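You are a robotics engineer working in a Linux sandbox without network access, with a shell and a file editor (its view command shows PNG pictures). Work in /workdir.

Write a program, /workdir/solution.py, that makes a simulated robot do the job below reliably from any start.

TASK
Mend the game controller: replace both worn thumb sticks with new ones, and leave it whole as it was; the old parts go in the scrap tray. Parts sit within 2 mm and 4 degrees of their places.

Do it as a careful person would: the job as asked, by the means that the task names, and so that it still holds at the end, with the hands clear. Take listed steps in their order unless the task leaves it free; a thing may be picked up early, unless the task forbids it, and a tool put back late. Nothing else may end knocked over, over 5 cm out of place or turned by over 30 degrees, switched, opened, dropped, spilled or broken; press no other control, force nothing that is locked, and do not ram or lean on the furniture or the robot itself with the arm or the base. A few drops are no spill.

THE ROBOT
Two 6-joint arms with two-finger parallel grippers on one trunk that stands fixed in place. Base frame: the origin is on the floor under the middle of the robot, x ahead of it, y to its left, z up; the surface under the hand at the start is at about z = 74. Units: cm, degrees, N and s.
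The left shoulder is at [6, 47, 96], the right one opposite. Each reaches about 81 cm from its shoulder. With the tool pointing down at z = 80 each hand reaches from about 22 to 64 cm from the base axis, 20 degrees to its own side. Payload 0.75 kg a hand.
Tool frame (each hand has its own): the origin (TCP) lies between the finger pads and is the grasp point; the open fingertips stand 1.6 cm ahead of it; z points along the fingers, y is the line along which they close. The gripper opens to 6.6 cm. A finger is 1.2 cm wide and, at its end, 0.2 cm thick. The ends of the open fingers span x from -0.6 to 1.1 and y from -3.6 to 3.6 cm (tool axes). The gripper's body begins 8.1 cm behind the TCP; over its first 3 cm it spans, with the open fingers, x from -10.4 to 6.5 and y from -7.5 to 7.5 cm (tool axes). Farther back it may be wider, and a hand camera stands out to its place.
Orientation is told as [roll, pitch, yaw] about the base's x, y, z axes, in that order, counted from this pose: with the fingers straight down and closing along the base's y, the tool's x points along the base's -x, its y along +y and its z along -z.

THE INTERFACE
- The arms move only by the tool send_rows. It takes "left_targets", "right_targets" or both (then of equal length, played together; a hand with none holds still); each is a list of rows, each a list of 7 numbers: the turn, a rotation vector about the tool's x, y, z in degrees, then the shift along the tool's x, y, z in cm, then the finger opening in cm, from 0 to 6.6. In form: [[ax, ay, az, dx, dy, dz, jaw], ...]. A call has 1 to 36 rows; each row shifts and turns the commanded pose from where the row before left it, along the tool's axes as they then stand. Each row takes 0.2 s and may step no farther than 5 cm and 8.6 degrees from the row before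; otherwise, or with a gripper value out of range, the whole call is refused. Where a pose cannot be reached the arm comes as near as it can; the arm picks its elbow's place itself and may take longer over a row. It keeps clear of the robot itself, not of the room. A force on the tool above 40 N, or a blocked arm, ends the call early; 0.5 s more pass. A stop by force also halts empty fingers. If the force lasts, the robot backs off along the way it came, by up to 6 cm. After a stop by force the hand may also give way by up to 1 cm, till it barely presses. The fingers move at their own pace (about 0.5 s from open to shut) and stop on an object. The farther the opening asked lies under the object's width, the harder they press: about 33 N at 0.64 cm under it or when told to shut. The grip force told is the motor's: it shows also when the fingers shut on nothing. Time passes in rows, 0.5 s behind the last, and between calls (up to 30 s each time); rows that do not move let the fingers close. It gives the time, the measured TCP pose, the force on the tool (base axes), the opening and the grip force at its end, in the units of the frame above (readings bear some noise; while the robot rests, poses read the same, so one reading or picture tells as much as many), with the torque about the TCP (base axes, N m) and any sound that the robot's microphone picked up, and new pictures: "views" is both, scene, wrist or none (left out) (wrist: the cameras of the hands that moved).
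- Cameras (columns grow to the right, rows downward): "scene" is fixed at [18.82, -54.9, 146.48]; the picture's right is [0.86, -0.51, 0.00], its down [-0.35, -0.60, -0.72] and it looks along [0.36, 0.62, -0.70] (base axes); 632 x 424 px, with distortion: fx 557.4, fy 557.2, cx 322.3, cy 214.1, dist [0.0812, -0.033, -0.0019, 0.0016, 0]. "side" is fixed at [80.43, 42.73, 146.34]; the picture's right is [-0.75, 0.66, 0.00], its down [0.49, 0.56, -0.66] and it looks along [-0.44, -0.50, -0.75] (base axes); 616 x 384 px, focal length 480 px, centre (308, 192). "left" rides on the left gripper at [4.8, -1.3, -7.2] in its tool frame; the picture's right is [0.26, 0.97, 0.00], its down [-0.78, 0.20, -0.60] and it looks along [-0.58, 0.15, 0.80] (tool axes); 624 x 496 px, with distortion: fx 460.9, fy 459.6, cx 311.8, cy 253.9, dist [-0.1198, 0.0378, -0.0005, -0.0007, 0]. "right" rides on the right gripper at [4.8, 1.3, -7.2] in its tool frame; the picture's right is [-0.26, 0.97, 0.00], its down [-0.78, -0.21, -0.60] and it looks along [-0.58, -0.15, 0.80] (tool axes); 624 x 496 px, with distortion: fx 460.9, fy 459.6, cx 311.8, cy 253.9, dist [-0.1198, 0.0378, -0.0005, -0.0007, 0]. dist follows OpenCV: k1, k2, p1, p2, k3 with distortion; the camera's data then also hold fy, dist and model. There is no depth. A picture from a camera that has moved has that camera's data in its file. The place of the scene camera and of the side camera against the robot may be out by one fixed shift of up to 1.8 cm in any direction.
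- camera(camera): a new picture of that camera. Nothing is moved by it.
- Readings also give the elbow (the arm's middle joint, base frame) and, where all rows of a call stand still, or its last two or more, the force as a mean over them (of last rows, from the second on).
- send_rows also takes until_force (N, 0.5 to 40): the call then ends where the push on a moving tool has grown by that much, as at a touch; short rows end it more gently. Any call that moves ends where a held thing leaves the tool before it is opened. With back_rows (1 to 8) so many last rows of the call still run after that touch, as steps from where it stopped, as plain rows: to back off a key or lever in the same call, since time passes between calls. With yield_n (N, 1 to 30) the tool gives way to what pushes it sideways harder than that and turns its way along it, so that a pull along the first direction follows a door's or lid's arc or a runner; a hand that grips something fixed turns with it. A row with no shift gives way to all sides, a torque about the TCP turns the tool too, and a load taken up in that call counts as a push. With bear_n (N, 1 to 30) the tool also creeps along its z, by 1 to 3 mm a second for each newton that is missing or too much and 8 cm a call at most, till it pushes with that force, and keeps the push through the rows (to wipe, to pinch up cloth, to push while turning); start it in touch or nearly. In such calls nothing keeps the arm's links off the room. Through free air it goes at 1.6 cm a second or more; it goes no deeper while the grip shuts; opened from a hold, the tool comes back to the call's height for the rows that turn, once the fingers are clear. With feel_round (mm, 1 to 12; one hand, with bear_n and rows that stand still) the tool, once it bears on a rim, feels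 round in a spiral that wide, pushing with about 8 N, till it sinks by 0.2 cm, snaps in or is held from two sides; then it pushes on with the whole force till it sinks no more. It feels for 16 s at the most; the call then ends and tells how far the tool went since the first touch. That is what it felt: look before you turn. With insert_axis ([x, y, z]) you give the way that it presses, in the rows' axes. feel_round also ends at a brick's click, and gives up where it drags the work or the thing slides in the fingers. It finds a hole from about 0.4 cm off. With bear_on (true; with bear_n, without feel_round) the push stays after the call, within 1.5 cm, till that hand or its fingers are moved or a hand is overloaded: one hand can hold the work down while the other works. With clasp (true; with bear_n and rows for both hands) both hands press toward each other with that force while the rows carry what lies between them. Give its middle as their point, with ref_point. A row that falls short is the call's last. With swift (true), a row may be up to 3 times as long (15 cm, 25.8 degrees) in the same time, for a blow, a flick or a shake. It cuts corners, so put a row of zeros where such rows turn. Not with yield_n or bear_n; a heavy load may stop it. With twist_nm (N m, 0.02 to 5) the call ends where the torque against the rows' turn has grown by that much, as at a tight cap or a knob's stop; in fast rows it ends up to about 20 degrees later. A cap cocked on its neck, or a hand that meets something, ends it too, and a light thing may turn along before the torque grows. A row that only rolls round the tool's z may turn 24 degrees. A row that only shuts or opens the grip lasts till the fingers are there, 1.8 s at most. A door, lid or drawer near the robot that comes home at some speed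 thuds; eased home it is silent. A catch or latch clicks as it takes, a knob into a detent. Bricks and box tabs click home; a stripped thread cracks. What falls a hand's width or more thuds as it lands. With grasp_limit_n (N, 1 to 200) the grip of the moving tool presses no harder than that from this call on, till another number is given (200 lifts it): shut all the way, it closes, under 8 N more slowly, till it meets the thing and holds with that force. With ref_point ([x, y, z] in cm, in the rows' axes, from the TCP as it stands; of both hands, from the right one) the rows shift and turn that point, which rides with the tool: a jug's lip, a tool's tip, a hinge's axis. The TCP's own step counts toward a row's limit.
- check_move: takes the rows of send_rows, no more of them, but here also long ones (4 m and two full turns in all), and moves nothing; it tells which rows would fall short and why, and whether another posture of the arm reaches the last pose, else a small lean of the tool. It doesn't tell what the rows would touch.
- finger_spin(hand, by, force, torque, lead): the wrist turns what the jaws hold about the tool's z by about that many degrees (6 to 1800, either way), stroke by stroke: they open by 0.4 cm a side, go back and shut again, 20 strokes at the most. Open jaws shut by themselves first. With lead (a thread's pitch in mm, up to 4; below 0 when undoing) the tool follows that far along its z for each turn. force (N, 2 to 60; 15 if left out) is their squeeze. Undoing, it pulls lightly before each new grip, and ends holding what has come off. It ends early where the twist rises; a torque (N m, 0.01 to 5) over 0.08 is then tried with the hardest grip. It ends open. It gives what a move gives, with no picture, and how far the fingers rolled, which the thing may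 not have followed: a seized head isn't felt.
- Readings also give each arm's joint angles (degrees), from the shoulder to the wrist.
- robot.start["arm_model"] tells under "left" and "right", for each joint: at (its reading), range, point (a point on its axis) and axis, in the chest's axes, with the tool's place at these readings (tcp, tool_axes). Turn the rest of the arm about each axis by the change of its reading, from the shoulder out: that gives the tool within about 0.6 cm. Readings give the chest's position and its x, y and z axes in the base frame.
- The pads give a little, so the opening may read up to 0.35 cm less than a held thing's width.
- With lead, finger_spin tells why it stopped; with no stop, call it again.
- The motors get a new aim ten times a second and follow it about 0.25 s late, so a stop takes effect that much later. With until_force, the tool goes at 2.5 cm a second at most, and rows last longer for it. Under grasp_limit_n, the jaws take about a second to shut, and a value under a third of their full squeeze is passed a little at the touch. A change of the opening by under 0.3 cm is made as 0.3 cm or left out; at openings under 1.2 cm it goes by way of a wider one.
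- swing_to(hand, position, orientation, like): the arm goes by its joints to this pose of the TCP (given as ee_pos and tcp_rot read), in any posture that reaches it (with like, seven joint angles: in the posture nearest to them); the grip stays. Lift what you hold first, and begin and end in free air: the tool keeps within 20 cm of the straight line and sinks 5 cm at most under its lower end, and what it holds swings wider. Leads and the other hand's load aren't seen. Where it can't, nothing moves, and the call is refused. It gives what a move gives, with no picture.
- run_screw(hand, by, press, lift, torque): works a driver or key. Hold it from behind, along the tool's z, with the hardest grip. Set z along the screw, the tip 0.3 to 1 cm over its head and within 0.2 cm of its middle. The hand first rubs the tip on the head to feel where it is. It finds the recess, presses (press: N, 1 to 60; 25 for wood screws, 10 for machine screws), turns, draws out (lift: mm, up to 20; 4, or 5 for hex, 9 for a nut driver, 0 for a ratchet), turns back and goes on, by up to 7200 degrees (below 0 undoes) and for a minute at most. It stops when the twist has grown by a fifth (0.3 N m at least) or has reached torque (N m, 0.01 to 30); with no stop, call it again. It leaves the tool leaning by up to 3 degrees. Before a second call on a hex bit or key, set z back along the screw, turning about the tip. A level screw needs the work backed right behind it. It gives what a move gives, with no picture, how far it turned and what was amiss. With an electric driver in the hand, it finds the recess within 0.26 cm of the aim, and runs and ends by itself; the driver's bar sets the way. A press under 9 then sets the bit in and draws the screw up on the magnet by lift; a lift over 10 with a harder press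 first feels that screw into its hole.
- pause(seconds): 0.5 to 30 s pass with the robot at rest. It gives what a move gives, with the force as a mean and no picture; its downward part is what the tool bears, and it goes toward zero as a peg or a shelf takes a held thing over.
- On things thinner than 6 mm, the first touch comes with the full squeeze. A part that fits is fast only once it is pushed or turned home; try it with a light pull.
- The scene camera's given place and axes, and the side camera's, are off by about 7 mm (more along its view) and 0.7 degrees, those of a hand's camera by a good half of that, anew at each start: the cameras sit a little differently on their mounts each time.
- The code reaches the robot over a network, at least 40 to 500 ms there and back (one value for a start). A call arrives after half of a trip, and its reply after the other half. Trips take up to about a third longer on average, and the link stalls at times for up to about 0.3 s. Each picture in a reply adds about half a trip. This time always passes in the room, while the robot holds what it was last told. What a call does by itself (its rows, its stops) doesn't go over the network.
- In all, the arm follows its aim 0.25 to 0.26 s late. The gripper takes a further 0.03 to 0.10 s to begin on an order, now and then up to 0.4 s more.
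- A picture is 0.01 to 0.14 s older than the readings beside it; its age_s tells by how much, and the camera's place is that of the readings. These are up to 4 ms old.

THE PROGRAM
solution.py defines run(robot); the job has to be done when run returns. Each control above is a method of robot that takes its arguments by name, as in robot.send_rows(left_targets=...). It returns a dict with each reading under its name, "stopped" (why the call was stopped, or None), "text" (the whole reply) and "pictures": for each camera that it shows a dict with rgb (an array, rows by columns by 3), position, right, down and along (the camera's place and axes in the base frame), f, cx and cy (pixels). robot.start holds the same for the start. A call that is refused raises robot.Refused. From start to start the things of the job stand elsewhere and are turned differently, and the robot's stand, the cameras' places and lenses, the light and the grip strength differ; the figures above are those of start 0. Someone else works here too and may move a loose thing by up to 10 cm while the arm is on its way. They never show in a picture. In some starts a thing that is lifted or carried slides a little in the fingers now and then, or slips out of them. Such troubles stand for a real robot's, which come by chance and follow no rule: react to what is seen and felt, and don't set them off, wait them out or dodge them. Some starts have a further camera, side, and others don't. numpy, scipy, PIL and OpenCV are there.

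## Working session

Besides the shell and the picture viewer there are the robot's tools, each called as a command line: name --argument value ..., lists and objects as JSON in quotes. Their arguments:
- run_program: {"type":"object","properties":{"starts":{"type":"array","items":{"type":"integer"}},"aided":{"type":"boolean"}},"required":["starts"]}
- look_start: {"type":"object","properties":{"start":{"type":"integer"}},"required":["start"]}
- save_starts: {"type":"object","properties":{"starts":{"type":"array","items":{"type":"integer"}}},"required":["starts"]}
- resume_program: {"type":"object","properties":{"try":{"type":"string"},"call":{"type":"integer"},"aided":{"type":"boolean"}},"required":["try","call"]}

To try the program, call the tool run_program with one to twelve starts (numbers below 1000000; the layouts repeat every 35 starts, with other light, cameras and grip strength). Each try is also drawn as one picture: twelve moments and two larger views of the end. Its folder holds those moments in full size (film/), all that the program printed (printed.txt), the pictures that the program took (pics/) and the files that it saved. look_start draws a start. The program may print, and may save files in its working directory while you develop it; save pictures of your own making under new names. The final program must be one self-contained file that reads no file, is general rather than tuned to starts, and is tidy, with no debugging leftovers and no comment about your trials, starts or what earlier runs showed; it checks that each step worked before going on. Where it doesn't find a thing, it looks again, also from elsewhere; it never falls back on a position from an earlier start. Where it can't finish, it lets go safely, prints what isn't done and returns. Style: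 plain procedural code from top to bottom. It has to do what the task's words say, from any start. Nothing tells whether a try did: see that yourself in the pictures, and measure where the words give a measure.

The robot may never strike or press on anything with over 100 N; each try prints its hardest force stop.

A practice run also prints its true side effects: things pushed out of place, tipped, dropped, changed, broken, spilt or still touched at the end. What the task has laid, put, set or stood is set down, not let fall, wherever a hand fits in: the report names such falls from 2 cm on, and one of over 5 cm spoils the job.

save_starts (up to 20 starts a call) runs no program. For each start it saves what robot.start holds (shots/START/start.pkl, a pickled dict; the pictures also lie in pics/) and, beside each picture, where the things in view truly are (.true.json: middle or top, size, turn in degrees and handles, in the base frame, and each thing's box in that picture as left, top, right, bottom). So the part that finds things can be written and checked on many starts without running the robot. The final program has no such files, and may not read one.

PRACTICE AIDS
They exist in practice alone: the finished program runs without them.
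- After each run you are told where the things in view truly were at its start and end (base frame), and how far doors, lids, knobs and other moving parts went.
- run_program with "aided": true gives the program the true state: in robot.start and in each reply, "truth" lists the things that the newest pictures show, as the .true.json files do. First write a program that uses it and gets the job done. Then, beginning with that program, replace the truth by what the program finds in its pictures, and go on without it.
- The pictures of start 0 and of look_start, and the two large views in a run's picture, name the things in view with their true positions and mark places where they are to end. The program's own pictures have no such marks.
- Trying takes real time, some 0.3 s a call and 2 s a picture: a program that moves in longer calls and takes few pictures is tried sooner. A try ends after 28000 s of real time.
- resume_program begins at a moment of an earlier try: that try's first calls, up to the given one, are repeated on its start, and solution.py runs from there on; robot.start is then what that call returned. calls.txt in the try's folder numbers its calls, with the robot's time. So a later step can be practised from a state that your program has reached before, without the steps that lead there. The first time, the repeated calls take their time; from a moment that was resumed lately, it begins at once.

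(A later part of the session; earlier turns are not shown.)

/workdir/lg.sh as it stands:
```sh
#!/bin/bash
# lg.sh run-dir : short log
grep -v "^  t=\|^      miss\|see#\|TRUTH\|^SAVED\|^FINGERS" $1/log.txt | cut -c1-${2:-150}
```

run_program --starts '[0,3,6,8,13,15,19,21,23,25,26,31]' --aided true

```text
start 0: the program ran to its end; ended at 262 s after 105 calls; force stops 0; side effects: none; picture: runs/028_start0/film.png
truly, at the start (base frame, cm): game controller middle [40.0, 9.0, 75.1], turned -131.0 degrees; new thumb stick middle [52.6, 27.0, 75.3], turned -88.0 degrees; new thumb stick middle [59.1, 6.4, 75.3], turned -71.0 degrees; stick retainer middle [41.6, 7.6, 75.7], turned -131.0 degrees; controller faceplate middle [41.8, 7.4, 76.1], turned -131.0 degrees; worn thumb stick middle [43.1, 9.4, 76.6], turned -131.0 degrees; worn thumb stick middle [40.1, 5.9, 76.6], turned -131.0 degrees; scrap top [53.8, -22.0, 74.4], turned -90.0 degrees; phone frame middle [37.6, 41.0, 75.4], turned -90.0 degrees; flat battery middle [46.8, 41.0, 75.4], turned -90.0 degrees; large parts rest middle [46.8, 41.0, 74.9], turned -90.0 degrees; phone back shell middle [56.0, 41.0, 75.5], turned -90.0 degrees; scrap tray middle [53.8, -22.0, 75.4], turned -90.0 degrees
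truly, at the end (base frame, cm): game controller middle [40.1, 8.9, 75.1], turned -131.0 degrees; new thumb stick middle [51.3, 18.1, 75.3], turned -103.0 degrees; new thumb stick middle [53.3, 6.8, 75.3], turned -103.0 degrees; stick retainer middle [41.7, 7.5, 75.7], turned -131.0 degrees; controller faceplate middle [41.9, 7.3, 76.1], turned -131.0 degrees; worn thumb stick middle [43.2, 9.2, 76.6], turned -131.0 degrees; worn thumb stick middle [40.2, 5.8, 76.6], turned -131.0 degrees; scrap top [53.8, -22.0, 74.4], turned -90.0 degrees; phone frame middle [37.6, 41.0, 75.4], turned -90.0 degrees; flat battery middle [46.8, 41.0, 75.4], turned -90.0 degrees; cloth tray middle [46.8, -45.0, 75.1], turned -90.0 degrees; large parts rest middle [46.8, 41.0, 74.9], turned -90.0 degrees; phone back shell middle [56.0, 41.0, 75.5], turned -90.0 degrees; scrap tray middle [53.8, -22.0, 75.4], turned -90.0 degrees
the new 1 was not gripped
the left hand does not get to the new 2
the controller was not gripped
the controller was not gripped
Not done: make room for the work

start 3: the program ran to its end; ended at 127 s after 74 calls; force stops 0; side effects: none; picture: runs/028_start3/film.png
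truly, at the start (base frame, cm): game controller middle [37.9, -3.3, 75.1], turned -113.0 degrees; new thumb stick middle [46.8, 11.5, 75.3], turned 81.0 degrees; new thumb stick middle [50.0, 18.8, 75.3], turned 73.0 degrees; stick retainer middle [39.8, -4.1, 75.7], turned -113.0 degrees; controller faceplate middle [40.1, -4.2, 76.1], turned -113.0 degrees; worn thumb stick middle [40.7, -2.0, 76.6], turned -113.0 degrees; worn thumb stick middle [38.9, -6.2, 76.6], turned -113.0 degrees; scrap top [55.1, 0.3, 74.4], turned 9.0 degrees; scrap tray middle [55.1, 0.3, 75.4], turned 9.0 degrees; phone frame middle [37.6, 46.0, 75.4], turned -90.0 degrees; flat battery middle [46.8, 46.0, 75.4], turned -90.0 degrees; large parts rest middle [46.8, 46.0, 74.9], turned -90.0 degrees
truly, at the end (base frame, cm): game controller middle [38.3, -3.5, 75.1], turned -113.0 degrees; new thumb stick middle [46.8, 11.5, 75.3], turned 81.0 degrees; new thumb stick middle [50.0, 18.8, 75.3], turned 73.0 degrees; stick retainer middle [40.3, -4.3, 75.7], turned -113.0 degrees; controller faceplate middle [40.5, -4.4, 76.1], turned -113.0 degrees; worn thumb stick middle [41.1, -2.1, 76.6], turned -113.0 degrees; worn thumb stick middle [39.4, -6.4, 76.6], turned -113.0 degrees; scrap top [55.1, 0.3, 74.4], turned 9.0 degrees; phone frame middle [37.6, 46.0, 75.4], turned -90.0 degrees; cloth tray middle [46.8, -40.0, 75.1], turned -90.0 degrees; flat battery middle [46.8, 46.0, 75.4], turned -90.0 degrees; large parts rest middle [46.8, 46.0, 74.9], turned -90.0 degrees; phone back shell middle [56.0, 46.0, 75.5], turned -90.0 degrees
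the controller was not gripped
the controller was not gripped
the controller was not gripped
the controller was not gripped
Not done: make room for the work

start 6: the program ran to its end; ended at 101 s after 60 calls; force stops 0; side effects: none; picture: runs/028_start6/film.png
truly, at the start (base frame, cm): game controller middle [38.5, 15.2, 75.1], turned -35.0 degrees; new thumb stick middle [46.1, 30.7, 75.3], turned -22.0 degrees; new thumb stick middle [29.7, 37.2, 75.3], turned -138.0 degrees; stick retainer middle [39.7, 17.0, 75.7], turned -35.0 degrees; controller faceplate middle [39.9, 17.2, 76.1], turned -35.0 degrees; worn thumb stick middle [37.8, 18.3, 76.6], turned -35.0 degrees; worn thumb stick middle [41.6, 15.6, 76.6], turned -35.0 degrees; scrap top [43.8, -7.0, 74.4], turned -90.0 degrees; flat battery middle [36.8, 56.0, 75.4], turned -90.0 degrees; phone back shell middle [46.0, 56.0, 75.5], turned -90.0 degrees; large parts rest middle [36.8, 56.0, 74.9], turned -90.0 degrees; phone frame middle [27.6, 56.0, 75.4], turned -90.0 degrees; scrap tray middle [43.8, -7.0, 75.4], turned -90.0 degrees; cloth tray middle [36.8, -30.0, 75.1], turned -90.0 degrees
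truly, at the end (base frame, cm): game controller middle [38.6, 15.3, 75.1], turned -36.0 degrees; new thumb stick middle [46.1, 30.7, 75.3], turned -22.0 degrees; new thumb stick middle [29.7, 37.2, 75.3], turned -138.0 degrees; stick retainer middle [39.8, 17.0, 75.7], turned -36.0 degrees; controller faceplate middle [40.0, 17.2, 76.1], turned -36.0 degrees; worn thumb stick middle [37.9, 18.3, 76.6], turned -36.0 degrees; worn thumb stick middle [41.6, 15.6, 76.6], turned -36.0 degrees; scrap top [43.8, -7.0, 74.4], turned -90.0 degrees; cloth tray middle [36.8, -30.0, 75.1], turned -90.0 degrees; flat battery middle [36.8, 56.0, 75.4], turned -90.0 degrees; phone frame middle [27.6, 56.0, 75.4], turned -90.0 degrees; large parts rest middle [36.8, 56.0, 74.9], turned -90.0 degrees; phone back shell middle [46.0, 56.0, 75.5], turned -90.0 degrees; scrap tray middle [43.8, -7.0, 75.4], turned -90.0 degrees
the controller was not gripped
the controller was not gripped
the controller was not gripped
the controller was not gripped
Not done: make room for the work

start 8: the program ran to its end; ended at 127 s after 65 calls; force stops 0; side effects: none; picture: runs/028_start8/film.png
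truly, at the start (base frame, cm): game controller middle [35.2, -8.8, 75.1], turned -101.0 degrees; new thumb stick middle [44.9, 24.3, 75.3], turned -42.0 degrees; new thumb stick middle [44.5, 17.4, 75.3], turned -122.0 degrees; stick retainer middle [37.2, -9.2, 75.7], turned -101.0 degrees; controller faceplate middle [37.5, -9.3, 76.1], turned -101.0 degrees; worn thumb stick middle [37.7, -7.0, 76.6], turned -101.0 degrees; worn thumb stick middle [36.8, -11.5, 76.6], turned -101.0 degrees; scrap top [43.8, -27.0, 74.4], turned -90.0 degrees; scrap tray middle [43.8, -27.0, 75.4], turned -90.0 degrees; controller leaflet middle [62.8, 7.4, 87.3], turned -87.0 degrees; flat battery middle [36.8, 36.0, 75.4], turned -90.0 degrees; phone frame middle [27.6, 36.0, 75.4], turned -90.0 degrees; large parts rest middle [36.8, 36.0, 74.9], turned -90.0 degrees; phone back shell middle [46.0, 36.0, 75.5], turned -90.0 degrees
truly, at the end (base frame, cm): game controller middle [35.4, -9.2, 75.1], turned -102.0 degrees; new thumb stick middle [44.9, 24.3, 75.3], turned -42.0 degrees; new thumb stick middle [44.5, 17.4, 75.3], turned -122.0 degrees; stick retainer middle [37.5, -9.6, 75.7], turned -102.0 degrees; controller faceplate middle [37.8, -9.7, 76.1], turned -102.0 degrees; worn thumb stick middle [37.9, -7.4, 76.6], turned -102.0 degrees; worn thumb stick middle [37.0, -11.9, 76.6], turned -102.0 degrees; scrap top [43.8, -27.0, 74.4], turned -90.0 degrees; flat battery middle [36.8, 36.0, 75.4], turned -90.0 degrees; phone frame middle [27.6, 36.0, 75.4], turned -90.0 degrees; large parts rest middle [36.8, 36.0, 74.9], turned -90.0 degrees; phone back shell middle [46.0, 36.0, 75.5], turned -90.0 degrees; scrap tray middle [43.8, -27.0, 75.4], turned -90.0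 degrees; cloth tray middle [36.8, -50.0, 75.1], turned -90.0 degrees; phone leaflet middle [64.7, 56.5, 87.3], turned -90.0 degrees; controller leaflet middle [62.8, 7.4, 87.3], turned -87.0 degrees
the controller was not gripped
the controller was not gripped
the controller was not gripped
the controller was not gripped
Not done: make room for the work

start 13: the program ran to its end; ended at 234 s after 99 calls; force stops 0; side effects: none; picture: runs/028_start13/film.png
truly, at the start (base frame, cm): game controller middle [52.1, 23.2, 75.1], turned -16.0 degrees; new thumb stick middle [41.1, 5.3, 75.3], turned -42.0 degrees; new thumb stick middle [51.6, 7.2, 75.3], turned 138.0 degrees; stick retainer middle [52.7, 25.3, 75.7], turned -16.0 degrees; controller faceplate middle [52.8, 25.5, 76.1], turned -16.0 degrees; worn thumb stick middle [50.5, 25.9, 76.6], turned -16.0 degrees; worn thumb stick middle [54.9, 24.6, 76.6], turned -16.0 degrees; scrap top [53.8, -12.0, 74.4], turned -90.0 degrees; flat battery middle [46.8, 51.0, 75.4], turned -90.0 degrees; phone frame middle [37.6, 51.0, 75.4], turned -90.0 degrees; scrap tray middle [53.8, -12.0, 75.4], turned -90.0 degrees; large parts rest middle [46.8, 51.0, 74.9], turned -90.0 degrees; phone back shell middle [56.0, 51.0, 75.5], turned -90.0 degrees; cloth tray middle [46.8, -35.0, 75.1], turned -90.0 degrees; controller leaflet middle [77.4, 17.8, 87.3], turned -83.0 degrees
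truly, at the end (base frame, cm): game controller middle [52.1, 23.3, 75.1], turned -16.0 degrees; new thumb stick middle [34.8, 18.2, 75.3], turned 93.0 degrees; new thumb stick middle [37.8, 25.7, 75.3], turned -85.0 degrees; stick retainer middle [52.7, 25.3, 75.7], turned -16.0 degrees; controller faceplate middle [52.8, 25.6, 76.1], turned -16.0 degrees; worn thumb stick middle [50.5, 26.0, 76.6], turned -16.0 degrees; worn thumb stick middle [54.9, 24.7, 76.6], turned -16.0 degrees; scrap top [53.8, -12.0, 74.4], turned -90.0 degrees; cloth tray middle [46.8, -35.0, 75.1], turned -90.0 degrees; phone frame middle [37.6, 51.0, 75.4], turned -90.0 degrees; flat battery middle [46.8, 51.0, 75.4], turned -90.0 degrees; large parts rest middle [46.8, 51.0, 74.9], turned -90.0 degrees; phone back shell middle [56.0, 51.0, 75.5], turned -90.0 degrees; scrap tray middle [53.8, -12.0, 75.4], turned -90.0 degrees
the controller was not gripped
the controller was not gripped
the controller was not gripped
the controller was not gripped
Not done: make room for the work

start 15: the program ran to its end; ended at 161 s after 81 calls; force stops 0; side effects: none; picture: runs/028_start15/film.png
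truly, at the start (base frame, cm): game controller middle [35.0, 3.3, 75.1], turned -27.0 degrees; new thumb stick middle [42.0, 27.2, 75.3], turned -32.0 degrees; new thumb stick middle [41.2, -10.5, 75.3], turned 172.0 degrees; stick retainer middle [36.0, 5.2, 75.7], turned -27.0 degrees; controller faceplate middle [36.1, 5.5, 76.1], turned -27.0 degrees; worn thumb stick middle [33.9, 6.2, 76.6], turned -27.0 degrees; worn thumb stick middle [38.0, 4.1, 76.6], turned -27.0 degrees; scrap top [43.8, -22.0, 74.4], turned -90.0 degrees; scrap tray middle [43.8, -22.0, 75.4], turned -90.0 degrees; phone frame middle [27.6, 41.0, 75.4], turned -90.0 degrees; flat battery middle [36.8, 41.0, 75.4], turned -90.0 degrees; large parts rest middle [36.8, 41.0, 74.9], turned -90.0 degrees; controller leaflet middle [64.0, -1.8, 87.3], turned -87.0 degrees; phone back shell middle [46.0, 41.0, 75.5], turned -90.0 degrees
truly, at the end (base frame, cm): game controller middle [35.0, 3.2, 75.1], turned -28.0 degrees; new thumb stick middle [42.0, 27.2, 75.3], turned -32.0 degrees; new thumb stick middle [44.1, -3.1, 75.3], turned -92.0 degrees; stick retainer middle [36.0, 5.1, 75.7], turned -28.0 degrees; controller faceplate middle [36.1, 5.4, 76.1], turned -28.0 degrees; worn thumb stick middle [33.9, 6.2, 76.6], turned -28.0 degrees; worn thumb stick middle [38.0, 4.0, 76.6], turned -28.0 degrees; scrap top [43.8, -22.0, 74.4], turned -90.0 degrees; flat battery middle [36.8, 41.0, 75.4], turned -90.0 degrees; phone frame middle [27.6, 41.0, 75.4], turned -90.0 degrees; large parts rest middle [36.8, 41.0, 74.9], turned -90.0 degrees; cloth tray middle [36.8, -45.0, 75.1], turned -90.0 degrees; phone back shell middle [46.0, 41.0, 75.5], turned -90.0 degrees; scrap tray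 middle [43.8, -22.0, 75.4], turned -90.0 degrees; phone leaflet middle [64.7, 61.5, 87.3], turned -90.0 degrees
the controller was not gripped
the controller was not gripped
the controller was not gripped
the controller was not gripped
Not done: make room for the work

start 19: the program ran to its end; ended at 158 s after 78 calls; force stops 0; side effects: none; picture: runs/028_start19/film.png
truly, at the start (base frame, cm): game controller middle [44.9, 17.4, 75.1], turned -84.0 degrees; new thumb stick middle [34.6, 10.7, 75.3], turned 54.0 degrees; new thumb stick middle [30.1, 21.2, 75.3], turned -5.0 degrees; stick retainer middle [47.0, 17.7, 75.7], turned -84.0 degrees; controller faceplate middle [47.3, 17.7, 76.1], turned -84.0 degrees; worn thumb stick middle [46.7, 20.0, 76.6], turned -84.0 degrees; worn thumb stick middle [47.2, 15.4, 76.6], turned -84.0 degrees; scrap top [43.8, -7.0, 74.4], turned -90.0 degrees; scrap tray middle [43.8, -7.0, 75.4], turned -90.0 degrees; phone back shell middle [46.0, 56.0, 75.5], turned -90.0 degrees; flat battery middle [36.8, 56.0, 75.4], turned -90.0 degrees; large parts rest middle [36.8, 56.0, 74.9], turned -90.0 degrees; cloth tray middle [36.8, -30.0, 75.1], turned -90.0 degrees; phone frame middle [27.6, 56.0, 75.4], turned -90.0 degrees; controller leaflet middle [68.0, 18.1, 87.3], turned -75.0 degrees
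truly, at the end (base frame, cm): game controller middle [45.0, 17.4, 75.1], turned -83.0 degrees; new thumb stick middle [34.7, 25.8, 75.3], turned -90.0 degrees; new thumb stick middle [30.1, 21.2, 75.3], turned -5.0 degrees; stick retainer middle [47.1, 17.7, 75.7], turned -83.0 degrees; controller faceplate middle [47.4, 17.7, 76.1], turned -83.0 degrees; worn thumb stick middle [46.8, 19.9, 76.6], turned -83.0 degrees; worn thumb stick middle [47.3, 15.4, 76.6], turned -83.0 degrees; scrap top [43.8, -7.0, 74.4], turned -90.0 degrees; cloth tray middle [36.8, -30.0, 75.1], turned -90.0 degrees; flat battery middle [36.8, 56.0, 75.4], turned -90.0 degrees; phone frame middle [27.6, 56.0, 75.4], turned -90.0 degrees; large parts rest middle [36.8, 56.0, 74.9], turned -90.0 degrees; phone back shell middle [46.0, 56.0, 75.5], turned -90.0 degrees; scrap tray middle [43.8, -7.0, 75.4], turned -90.0 degrees; controller leaflet middle [68.0, 18.1, 87.3], turned -75.0 degrees
the controller was not gripped
the controller was not gripped
the controller was not gripped
the controller was not gripped
Not done: make room for the work

start 21: the program ran to its end; ended at 112 s after 62 calls; force stops 0; side effects: none; picture: runs/028_start21/film.png
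truly, at the start (base frame, cm): game controller middle [43.7, -0.6, 75.1], turned -147.0 degrees; new thumb stick middle [52.6, 13.1, 75.3], turned -103.0 degrees; new thumb stick middle [57.7, 9.8, 75.3], turned 101.0 degrees; stick retainer middle [44.9, -2.3, 75.7], turned -147.0 degrees; controller faceplate middle [45.0, -2.6, 76.1], turned -147.0 degrees; worn thumb stick middle [46.8, -1.1, 76.6], turned -147.0 degrees; worn thumb stick middle [42.9, -3.6, 76.6], turned -147.0 degrees; scrap top [58.8, -22.0, 74.4], turned -90.0 degrees; scrap tray middle [58.8, -22.0, 75.4], turned -90.0 degrees; cloth tray middle [51.8, -45.0, 75.1], turned -90.0 degrees; phone frame middle [42.6, 41.0, 75.4], turned -90.0 degrees; flat battery middle [51.8, 41.0, 75.4], turned -90.0 degrees; large parts rest middle [51.8, 41.0, 74.9], turned -90.0 degrees
truly, at the end (base frame, cm): game controller middle [43.8, -0.3, 75.1], turned -146.0 degrees; new thumb stick middle [52.6, 13.1, 75.3], turned -103.0 degrees; new thumb stick middle [57.7, 9.8, 75.3], turned 101.0 degrees; controller faceplate middle [45.1, -2.4, 76.1], turned -146.0 degrees; worn thumb stick middle [46.9, -0.8, 76.6], turned -146.0 degrees; worn thumb stick middle [43.1, -3.4, 76.6], turned -146.0 degrees; scrap top [58.8, -22.0, 74.4], turned -90.0 degrees; phone frame middle [42.6, 41.0, 75.4], turned -90.0 degrees; flat battery middle [51.8, 41.0, 75.4], turned -90.0 degrees; large parts rest middle [51.8, 41.0, 74.9], turned -90.0 degrees; cloth tray middle [51.8, -45.0, 75.1], turned -90.0 degrees; phone back shell middle [61.0, 41.0, 75.5], turned -90.0 degrees; scrap tray middle [58.8, -22.0, 75.4], turned -90.0 degrees
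the controller was not gripped
the controller was not gripped
the controller was not gripped
the controller was not gripped
Not done: make room for the work

start 23: the program ran to its end; ended at 344 s after 107 calls; force stops 0; side effects: none; picture: runs/028_start23/film.png
truly, at the start (base frame, cm): game controller middle [33.6, -7.2, 75.1], turned -67.0 degrees; new thumb stick middle [44.9, -11.3, 75.3], turned 141.0 degrees; new thumb stick middle [54.0, 19.2, 75.3], turned -41.0 degrees; stick retainer middle [35.5, -6.4, 75.7], turned -67.0 degrees; controller faceplate middle [35.8, -6.3, 76.1], turned -67.0 degrees; worn thumb stick middle [34.6, -4.3, 76.6], turned -67.0 degrees; worn thumb stick middle [36.4, -8.5, 76.6], turned -67.0 degrees; scrap top [48.8, -27.0, 74.4], turned -90.0 degrees; scrap tray middle [48.8, -27.0, 75.4], turned -90.0 degrees; phone frame middle [32.6, 36.0, 75.4], turned -90.0 degrees; flat battery middle [41.8, 36.0, 75.4], turned -90.0 degrees; large parts rest middle [41.8, 36.0, 74.9], turned -90.0 degrees; phone back shell middle [51.0, 36.0, 75.5], turned -90.0 degrees; cloth tray middle [41.8, -50.0, 75.1], turned -90.0 degrees
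truly, at the end (base frame, cm): game controller middle [33.5, -7.2, 75.1], turned -67.0 degrees; new thumb stick middle [44.5, -3.1, 75.3], turned 88.0 degrees; new thumb stick middle [50.4, 13.7, 75.3], turned -90.0 degrees; stick retainer middle [35.5, -6.4, 75.7], turned -67.0 degrees; controller faceplate middle [35.7, -6.3, 76.1], turned -67.0 degrees; worn thumb stick middle [34.6, -4.3, 76.6], turned -67.0 degrees; worn thumb stick middle [36.4, -8.5, 76.6], turned -67.0 degrees; scrap top [48.8, -27.0, 74.4], turned -90.0 degrees; phone frame middle [32.6, 36.0, 75.4], turned -90.0 degrees; flat battery middle [41.8, 36.0, 75.4], turned -90.0 degrees; large parts rest middle [41.8, 36.0, 74.9], turned -90.0 degrees; cloth tray middle [41.8, -50.0, 75.1], turned -90.0 degrees; phone back shell middle [51.0, 36.0, 75.5], turned -90.0 degrees; scrap tray middle [48.8, -27.0, 75.4], turned -90.0 degrees; phone leaflet middle [69.7, 56.5, 87.3], turned -90.0 degrees
the left hand was stopped while it carried the new 1
the left hand was stopped on its way
the controller was not gripped
the controller was not gripped
Not done: make room for the work

start 25: the program ran to its end; ended at 168 s after 32 calls; force stops 0; side effects: none; picture: runs/028_start25/film.png
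truly, at the start (base frame, cm): game controller middle [47.1, 9.8, 75.1], turned -72.0 degrees; new thumb stick middle [69.9, 30.5, 75.3], turned -59.0 degrees; new thumb stick middle [59.4, 6.9, 75.3], turned 117.0 degrees; stick retainer middle [49.1, 10.4, 75.7], turned -72.0 degrees; controller faceplate middle [49.4, 10.5, 76.1], turned -72.0 degrees; worn thumb stick middle [48.4, 12.6, 76.6], turned -72.0 degrees; worn thumb stick middle [49.8, 8.2, 76.6], turned -72.0 degrees; scrap top [58.8, -17.0, 74.4], turned -90.0 degrees; scrap tray middle [58.8, -17.0, 75.4], turned -90.0 degrees; phone frame middle [42.6, 46.0, 75.4], turned -90.0 degrees; flat battery middle [51.8, 46.0, 75.4], turned -90.0 degrees; large parts rest middle [51.8, 46.0, 74.9], turned -90.0 degrees; cloth tray middle [51.8, -40.0, 75.1], turned -90.0 degrees; phone back shell middle [61.0, 46.0, 75.5], turned -90.0 degrees
truly, at the end (base frame, cm): game controller middle [47.1, 9.8, 75.1], turned -72.0 degrees; new thumb stick middle [69.9, 30.5, 75.3], turned -59.0 degrees; new thumb stick middle [59.4, 6.9, 75.3], turned 117.0 degrees; controller faceplate middle [49.4, 10.5, 76.1], turned -72.0 degrees; worn thumb stick middle [48.4, 12.6, 76.6], turned -72.0 degrees; worn thumb stick middle [49.8, 8.2, 76.6], turned -72.0 degrees; scrap top [58.8, -17.0, 74.4], turned -90.0 degrees; phone frame middle [42.6, 46.0, 75.4], turned -90.0 degrees; cloth tray middle [51.8, -40.0, 75.1], turned -90.0 degrees; flat battery middle [51.8, 46.0, 75.4], turned -90.0 degrees; large parts rest middle [51.8, 46.0, 74.9], turned -90.0 degrees; phone back shell middle [61.0, 46.0, 75.5], turned -90.0 degrees; scrap tray middle [58.8, -17.0, 75.4], turned -90.0 degrees
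the left hand was stopped on its way
the left hand was stopped on its way
the left hand was stopped on its way
the left hand was stopped on its way
Not done: make room for the work

start 26: the program ran to its end; ended at 303 s after 195 calls; force stops 0; side effects: none; picture: runs/028_start26/film.png
truly, at the start (base frame, cm): game controller middle [37.5, 17.9, 75.1], turned -132.0 degrees; new thumb stick middle [35.1, 34.5, 75.3], turned -160.0 degrees; new thumb stick middle [40.2, 4.3, 75.3], turned 171.0 degrees; stick retainer middle [39.0, 16.5, 75.7], turned -132.0 degrees; controller faceplate middle [39.2, 16.3, 76.1], turned -132.0 degrees; worn thumb stick middle [40.6, 18.2, 76.6], turned -132.0 degrees; worn thumb stick middle [37.5, 14.8, 76.6], turned -132.0 degrees; scrap top [43.8, -7.0, 74.4], turned -90.0 degrees; scrap tray middle [43.8, -7.0, 75.4], turned -90.0 degrees; flat battery middle [36.8, 56.0, 75.4], turned -90.0 degrees; phone frame middle [27.6, 56.0, 75.4], turned -90.0 degrees; large parts rest middle [36.8, 56.0, 74.9], turned -90.0 degrees; phone back shell middle [46.0, 56.0, 75.5], turned -90.0 degrees; controller leaflet middle [66.9, 22.2, 87.3], turned -91.0 degrees; cloth tray middle [36.8, -30.0, 75.1], turned -90.0 degrees
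truly, at the end (base frame, cm): game controller middle [37.5, 17.9, 75.1], turned -132.0 degrees; new thumb stick middle [35.1, 34.5, 75.3], turned -160.0 degrees; new thumb stick middle [40.2, 4.3, 75.3], turned 171.0 degrees; controller faceplate middle [39.2, 16.3, 76.1], turned -132.0 degrees; worn thumb stick middle [40.6, 18.2, 76.6], turned -132.0 degrees; worn thumb stick middle [37.5, 14.8, 76.6], turned -132.0 degrees; scrap top [43.8, -7.0, 74.4], turned -90.0 degrees; cloth tray middle [36.8, -30.0, 75.1], turned -90.0 degrees; flat battery middle [36.8, 56.0, 75.4], turned -90.0 degrees; phone frame middle [27.6, 56.0, 75.4], turned -90.0 degrees; large parts rest middle [36.8, 56.0, 74.9], turned -90.0 degrees; phone back shell middle [46.0, 56.0, 75.5], turned -90.0 degrees; controller leaflet middle [66.9, 22.2, 87.3], turned -91.0 degrees; scrap tray middle [43.8, -7.0, 75.4], turned -90.0 degrees
the controller was not found
the controller was not found
the controller was not found
the controller was not found
Not done: find the parts

start 31: the program ran to its end; ended at 109 s after 59 calls; force stops 0; side effects: none; picture: runs/028_start31/film.png
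truly, at the start (base frame, cm): game controller middle [33.3, 16.9, 75.1], turned -32.0 degrees; new thumb stick middle [36.6, 29.7, 75.3], turned -20.0 degrees; new thumb stick middle [46.5, 21.5, 75.3], turned -84.0 degrees; stick retainer middle [34.4, 18.6, 75.7], turned -32.0 degrees; controller faceplate middle [34.6, 18.9, 76.1], turned -32.0 degrees; worn thumb stick middle [32.5, 19.9, 76.6], turned -32.0 degrees; worn thumb stick middle [36.4, 17.4, 76.6], turned -32.0 degrees; scrap top [43.8, -12.0, 74.4], turned -90.0 degrees; scrap tray middle [43.8, -12.0, 75.4], turned -90.0 degrees; flat battery middle [36.8, 51.0, 75.4], turned -90.0 degrees; phone frame middle [27.6, 51.0, 75.4], turned -90.0 degrees; large parts rest middle [36.8, 51.0, 74.9], turned -90.0 degrees; phone back shell middle [46.0, 51.0, 75.5], turned -90.0 degrees; controller leaflet middle [65.4, 12.5, 87.3], turned -90.0 degrees
truly, at the end (base frame, cm): game controller middle [33.3, 16.8, 75.1], turned -32.0 degrees; new thumb stick middle [36.6, 29.7, 75.3], turned -20.0 degrees; new thumb stick middle [46.5, 21.5, 75.3], turned -84.0 degrees; stick retainer middle [34.4, 18.6, 75.7], turned -32.0 degrees; controller faceplate middle [34.6, 18.8, 76.1], turned -32.0 degrees; worn thumb stick middle [32.5, 19.8, 76.6], turned -32.0 degrees; worn thumb stick middle [36.4, 17.4, 76.6], turned -32.0 degrees; scrap top [43.8, -12.0, 74.4], turned -90.0 degrees; cloth tray middle [36.8, -35.0, 75.1], turned -90.0 degrees; flat battery middle [36.8, 51.0, 75.4], turned -90.0 degrees; phone frame middle [27.6, 51.0, 75.4], turned -90.0 degrees; large parts rest middle [36.8, 51.0, 74.9], turned -90.0 degrees; phone back shell middle [46.0, 51.0, 75.5], turned -90.0 degrees;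 scrap tray middle [43.8, -12.0, 75.4], turned -90.0 degrees; controller leaflet middle [65.4, 12.5, 87.3], turned -90.0 degrees
the controller was not gripped
the controller was not gripped
the controller was not gripped
the controller was not gripped
Not done: make room for the work
```

```bash
cd /workdir; for s in 0 3 6 8 13 15 19 21 23 25 31; do echo "--- $s"; ./lg.sh runs/028_start$s 170 | grep "WORK\|SHIFT\|GRASPED\|TROUBLE" | grep -v "controller was not" | awk '!/SHIFT controller/ || !c++' | awk '!/GRASPED controller/ || d++<2' | sed 's/0.0 0.0 yaw/y/g' | head -12; done
```

```text
--- 0
WORK (41.12 7.77 74.00 | y -129.4) -> (41.00 8.50 74.00 | y -102.0) 1.6
SHIFT new 1 left (0.00 0.00 0.85 | 0.0 35.0 yaw 0.0) (59.06 6.75 74.00 | y 111.3) -> (53.00 7.00 74.00 | y 78.0) 0.7324917500237547
   GRASPED new 1 3 2.27 (-0.11 -0.11 0.81 | -0.2 35.2 yaw -0.1)
TROUBLE the new 1 was not gripped
WORK (41.12 7.77 74.00 | y -129.4) -> (41.00 8.50 74.00 | y -102.0) 1.6
SHIFT new 1 left (0.00 0.00 0.85 | 0.0 35.0 yaw 0.0) (58.48 5.66 73.30 | -2.0 -0.7 yaw 110.6) -> (53.00 7.00 73.30 | y 78.0) 0.9572428347270261
   GRASPED new 1 3 1.69 (-0.08 0.01 0.90 | -0.0 35.3 yaw -0.2)
SHIFT new 2 left (0.00 0.00 0.85 | -2y 90.0) (51.86 27.36 74.00 | y 93.8) -> (44.00 25.00 74.00 | y -102.0) 0.15840565037863552
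TROUBLE the left hand does not get to the new 2
WORK (41.12 7.77 74.00 | y -129.4) -> (41.00 8.50 74.00 | y -102.0) 1.6
SHIFT new 2 left (0.00 0.00 0.85 | -17.3 -10.0 yaw 120.0) (52.96 26.22 74.28 | -3.1 -2.7 yaw 93.0) -> (51.50 17.50 74.28 | y 78.0) 0.16208755655896123
   GRASPED new 2 2 1.73 (-0.05 -0.05 0.86 | -17.6 -10.1 yaw 120.1)
--- 3
WORK (40.13 -4.21 74.00 | y -112.6) -> (39.50 -0.50 74.00 | y -92.0) 0.5612769990554469
SHIFT controller left (0.00 0.00 0.60 | -0.0 -20.0 yaw 180.0) (40.13 -4.21 74.00 | y -112.6) -> (39.50 -0.50 74.00 | y -92.0) 0.36772280674853874
   GRASPED controller 2 5.38 (0.09 0.10 0.63 | 0.7 -20.2 yaw 179.6)
WORK (40.09 -4.18 73.79 | 0.0 -0.0 yaw -112.8) -> (39.50 -0.50 73.79 | y -92.0) 0.5623153896119796
   GRASPED controller 2 5.36 (0.08 0.07 0.70 | 0.3 -20.3 yaw 179.7)
WORK (40.23 -4.18 73.83 | y -112.2) -> (39.50 -0.50 73.83 | y -92.0) 0.5620812998895997
WORK (40.31 -4.20 73.80 | y -112.3) -> (39.50 -0.50 73.80 | y -92.0) 0.5622793560564915
--- 6
WORK (39.60 16.62 74.00 | y -31.2) -> (39.50 16.00 74.00 | y -92.0) 1.2
SHIFT controller left (0.00 0.00 0.60 | 0.0 20.0 yaw 0.0) (39.60 16.62 74.00 | y -31.2) -> (39.50 16.00 74.00 | y -92.0) 3.4276278963235782
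   GRASPED controller 0 5.35 (0.10 0.02 0.74 | 0.2 19.8 yaw -0.3)
WORK (39.65 16.93 74.02 | -0.0 -0.0 yaw -30.4) -> (39.50 16.00 74.02 | y -92.0) 1.2
   GRASPED controller 1 5.38 (-0.08 0.08 0.48 | 0.2 20.2 yaw -0.3)
WORK (39.64 16.95 74.03 | -0.0 -0.0 yaw -30.4) -> (39.50 16.00 74.03 | y -92.0) 1.2
WORK (39.68 17.01 74.03 | y -30.4) -> (39.50 16.00 74.03 | y -92.0) 1.2
--- 8
WORK (37.15 -8.63 74.00 | y -98.3) -> (36.50 -0.50 74.00 | y -92.0) 0.7856499632798755
SHIFT controller left (0.00 0.00 0.60 | -0.0 -20.0 yaw 180.0) (37.15 -8.63 74.00 | y -98.3) -> (36.50 -0.50 74.00 | y -92.0) 0.14429121312880255
   GRASPED controller 2 5.35 (0.12 0.18 0.79 | 0.9 -20.4 yaw 179.9)
WORK (37.96 -8.41 74.37 | 0.0 -0.0 yaw -96.6) -> (36.50 -2.00 74.37 | y -92.0) 0.5180353692236579
   GRASPED controller 2 5.35 (0.15 0.02 0.72 | 0.6 -20.2 yaw 180.0)
WORK (38.08 -8.49 74.37 | -y -96.7) -> (36.50 -2.00 74.37 | y -92.0) 0.5176208220306406
WORK (38.08 -8.81 74.50 | 0.0 -0.0 yaw -97.6) -> (36.50 -2.00 74.50 | y -92.0) 0.552799705258991
--- 13
WORK (52.90 25.71 74.00 | y -21.8) -> (47.00 14.50 74.00 | y -92.0) 0.5998750369239687
SHIFT new 1 left (0.00 0.00 0.85 | -10.0 17.3 yaw 30.0) (40.38 6.41 74.00 | y 131.7) -> (35.00 19.00 74.00 | y -92.0) 1.433510929027141
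   GRASPED new 1 1 1.69 (0.14 -0.03 0.78 | -10.2 17.0 yaw 29.6)
SHIFT new 2 left (0.00 0.00 0.85 | -10.0 17.3 yaw 30.0) (50.93 7.20 74.00 | y 131.3) -> (38.00 26.50 74.00 | y -92.0) 1.0027987991987057
   GRASPED new 2 0 1.71 (-0.03 -0.07 0.75 | -10.0 17.0 yaw 30.0)
SHIFT controller left (0.00 0.00 0.60 | y 0.0) (52.90 25.71 74.00 | y -21.8) -> (47.00 14.50 74.00 | y -92.0) 3.8681235793326385
   GRASPED controller 3 5.38 (0.06 0.01 0.50 | 0.1 -0.1 yaw -0.3)
WORK (52.74 25.99 74.04 | 0.0 -0.0 yaw -21.6) -> (47.00 14.50 74.04 | y -92.0) 0.6029978863287013
   GRASPED controller 0 5.38 (0.05 0.04 0.59 | -0.1 -0.1 yaw -0.4)
WORK (52.73 26.00 74.04 | -y -21.8) -> (47.00 14.50 74.04 | y -92.0) 0.6031697542258669
WORK (52.75 26.01 74.03 | y -21.9) -> (47.00 14.50 74.03 | y -92.0) 0.602220354072216
--- 15
WORK (36.23 6.41 74.00 | y -28.6) -> (36.50 7.00 74.00 | y -92.0) 1.1435786362057736
SHIFT new 2 right (0.00 0.00 0.85 | 20.0 -0.0 yaw -90.0) (40.64 -10.08 74.00 | y 169.9) -> (44.00 -3.50 74.00 | y -92.0) 0.13246989922203534
   GRASPED new 2 1 1.69 (0.02 -0.10 0.85 | 20.0 0.3 yaw -90.0)
SHIFT controller left (0.00 0.00 0.60 | y 0.0) (36.23 6.41 74.00 | y -28.6) -> (36.50 7.00 74.00 | y -92.0) 3.637487572977052
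   GRASPED controller 0 5.36 (0.06 -0.13 0.63 | 0.1 -0.2 yaw -0.1)
WORK (36.36 5.76 73.97 | -0.0 -0.0 yaw -29.2) -> (36.50 5.50 73.97 | y -92.0) 1.0425972230566192
   GRASPED controller 0 5.36 (0.04 -0.06 0.61 | 0.1 -0.4 yaw -0.5)
WORK (36.28 5.67 73.97 | 0.0 -0.0 yaw -29.3) -> (36.50 5.50 73.97 | y -92.0) 1.042751271709498
WORK (36.30 5.62 73.98 | y -29.6) -> (36.50 5.50 73.98 | y -92.0) 1.0427811417850854
--- 19
WORK (47.51 18.51 74.00 | y -86.9) -> (47.00 14.50 74.00 | y -92.0) 0.5998750369239687
SHIFT new 1 left (0.00 0.00 0.85 | 0.0 20.0 yaw 0.0) (34.38 11.04 74.00 | y 50.2) -> (35.00 26.50 74.00 | y -92.0) 0.6378313220927047
   GRASPED new 1 1 1.65 (0.02 -0.00 0.76 | 0.1 19.9 yaw 0.1)
SHIFT controller left (0.00 0.00 0.60 | -0.0 -20.0 yaw 180.0) (47.51 18.51 74.00 | y -86.9) -> (47.00 14.50 74.00 | y -92.0) 2.0403980036124687
   GRASPED controller 0 5.37 (0.04 -0.10 0.53 | -0.1 -20.0 yaw 179.9)
WORK (47.13 18.02 74.01 | 0.0 -0.0 yaw -87.1) -> (47.00 14.50 74.01 | y -92.0) 0.6007147310776162
   GRASPED controller 0 5.37 (0.05 0.12 0.60 | 0.1 -20.2 yaw -179.8)
WORK (47.04 18.00 74.02 | 0.0 -0.0 yaw -87.0) -> (47.00 14.50 74.02 | y -92.0) 0.6016337610158473
WORK (47.15 18.01 74.00 | -y -86.9) -> (47.00 14.50 74.00 | y -92.0) 0.5999898778900103
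--- 21
WORK (44.67 -2.26 74.00 | y -144.7) -> (41.00 1.00 74.00 | y -92.0) 0.5052952592928858
SHIFT controller right (0.00 0.00 0.60 | 0.0 20.0 yaw 180.0) (44.67 -2.26 74.00 | y -144.7) -> (41.00 1.00 74.00 | y -92.0) 1.928315256169381
   GRASPED controller 1 5.37 (-0.18 0.04 0.72 | 0.4 20.2 yaw 180.0)
WORK (45.04 -2.89 73.97 | -y -150.2) -> (41.00 1.00 73.97 | y -92.0) 0.5050778202137991
   GRASPED controller 1 5.37 (-0.09 -0.00 0.62 | 0.1 20.2 yaw -179.7)
WORK (45.07 -2.87 73.97 | y -150.2) -> (41.00 1.00 73.97 | y -92.0) 0.5051007755507794
WORK (45.12 -2.83 73.97 | 0.0 -0.0 yaw -150.1) -> (41.00 1.00 73.97 | y -92.0) 0.5050772674546199
--- 23
WORK (36.99 -6.84 74.00 | y -66.8) -> (36.50 -0.50 74.00 | y -92.0) 0.7856499632798755
SHIFT new 1 left (0.00 0.00 0.85 | 35.0 -0.0 yaw -90.0) (55.15 18.67 74.00 | y 140.3) -> (47.00 20.50 74.00 | y 88.0) 0.43549193848604784
   GRASPED new 1 2 1.67 (-0.17 -0.01 0.82 | 35.3 0.5 yaw -89.8)
TROUBLE the left hand was stopped while it carried the new 1
WORK (36.99 -6.84 74.00 | y -66.8) -> (36.50 -0.50 74.00 | y -92.0) 0.7856499632798755
SHIFT new 1 left (0.00 0.00 0.85 | -17.3 -10.0 yaw 120.0) (54.18 18.77 73.66 | 0.2 -1.5 yaw 139.5) -> (50.00 13.00 73.66 | y 88.0) 0.2999999999999998
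TROUBLE the left hand was stopped on its way
WORK (36.99 -6.84 74.00 | y -66.8) -> (36.50 -0.50 74.00 | y -92.0) 0.7856499632798755
SHIFT new 1 left (0.00 0.00 0.85 | -17.3 -10.0 yaw 120.0) (54.18 18.77 73.66 | 0.2 -1.5 yaw 139.5) -> (50.00 13.00 73.66 | y 88.0) 0.2999999999999998
   GRASPED new 1 2 1.66 (0.07 0.01 1.01 | -17.5 -10.2 yaw 120.2)
SHIFT new 2 right (0.00 0.00 0.85 | -17.3 10.0 yaw 60.0) (46.21 -12.21 74.00 | y 141.2) -> (44.00 -3.50 74.00 | y 88.0) -0.03728450443621234
   GRASPED new 2 2 1.7 (-0.01 -0.17 0.95 | -17.4 10.3 yaw 60.3)
--- 25
WORK (50.11 10.59 74.00 | y -72.4) -> (50.00 11.50 74.00 | y -92.0) 1.1980369619770834
SHIFT new 1 left (0.00 0.00 0.85 | -2y 90.0) (70.51 29.39 74.00 | y 120.5) -> (57.50 13.00 74.00 | y 88.0) 0.14902221045466302
TROUBLE the left hand was stopped on its way
WORK (50.11 10.59 74.00 | y -72.4) -> (50.00 11.50 74.00 | y -92.0) 1.1980369619770834
SHIFT new 1 left (0.00 0.00 0.85 | -2y 90.0) (70.51 29.39 74.00 | y 120.5) -> (57.50 13.00 74.00 | y 88.0) 0.14902221045466302
TROUBLE the left hand was stopped on its way
WORK (50.11 10.59 74.00 | y -72.4) -> (50.00 11.50 74.00 | y -92.0) 1.1980369619770834
SHIFT new 1 left (0.00 0.00 0.85 | -2y 90.0) (70.51 29.39 74.00 | y 120.5) -> (57.50 13.00 74.00 | y 88.0) 0.14902221045466302
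TROUBLE the left hand was stopped on its way
WORK (50.11 10.59 74.00 | y -72.4) -> (50.00 11.50 74.00 | y -92.0) 1.1980369619770834
SHIFT new 1 left (0.00 0.00 0.85 | -2y 90.0) (70.51 29.39 74.00 | y 120.5) -> (57.50 13.00 74.00 | y 88.0) 0.14902221045466302
TROUBLE the left hand was stopped on its way
--- 31
WORK (34.45 18.87 74.00 | y -27.9) -> (36.50 17.50 74.00 | y -92.0) 1.0898471502220364
SHIFT controller left (0.00 0.00 0.60 | 0.0 20.0 yaw 0.0) (34.45 18.87 74.00 | y -27.9) -> (36.50 17.50 74.00 | y -92.0) 4.191942186333131
   GRASPED controller 1 5.36 (-0.09 -0.07 0.51 | -0.0 20.0 yaw 0.0)
WORK (34.64 18.98 74.12 | -y -27.7) -> (36.50 17.50 74.12 | y -92.0) 1.1057319259887712
   GRASPED controller 0 5.36 (0.02 -0.01 0.67 | 0.0 19.8 yaw -0.2)
WORK (34.59 18.92 74.11 | -y -27.8) -> (36.50 17.50 74.11 | y -92.0) 1.104126195495184
WORK (34.59 18.94 74.12 | -y -27.8) -> (36.50 17.50 74.12 | y -92.0) 1.105285987474269
```

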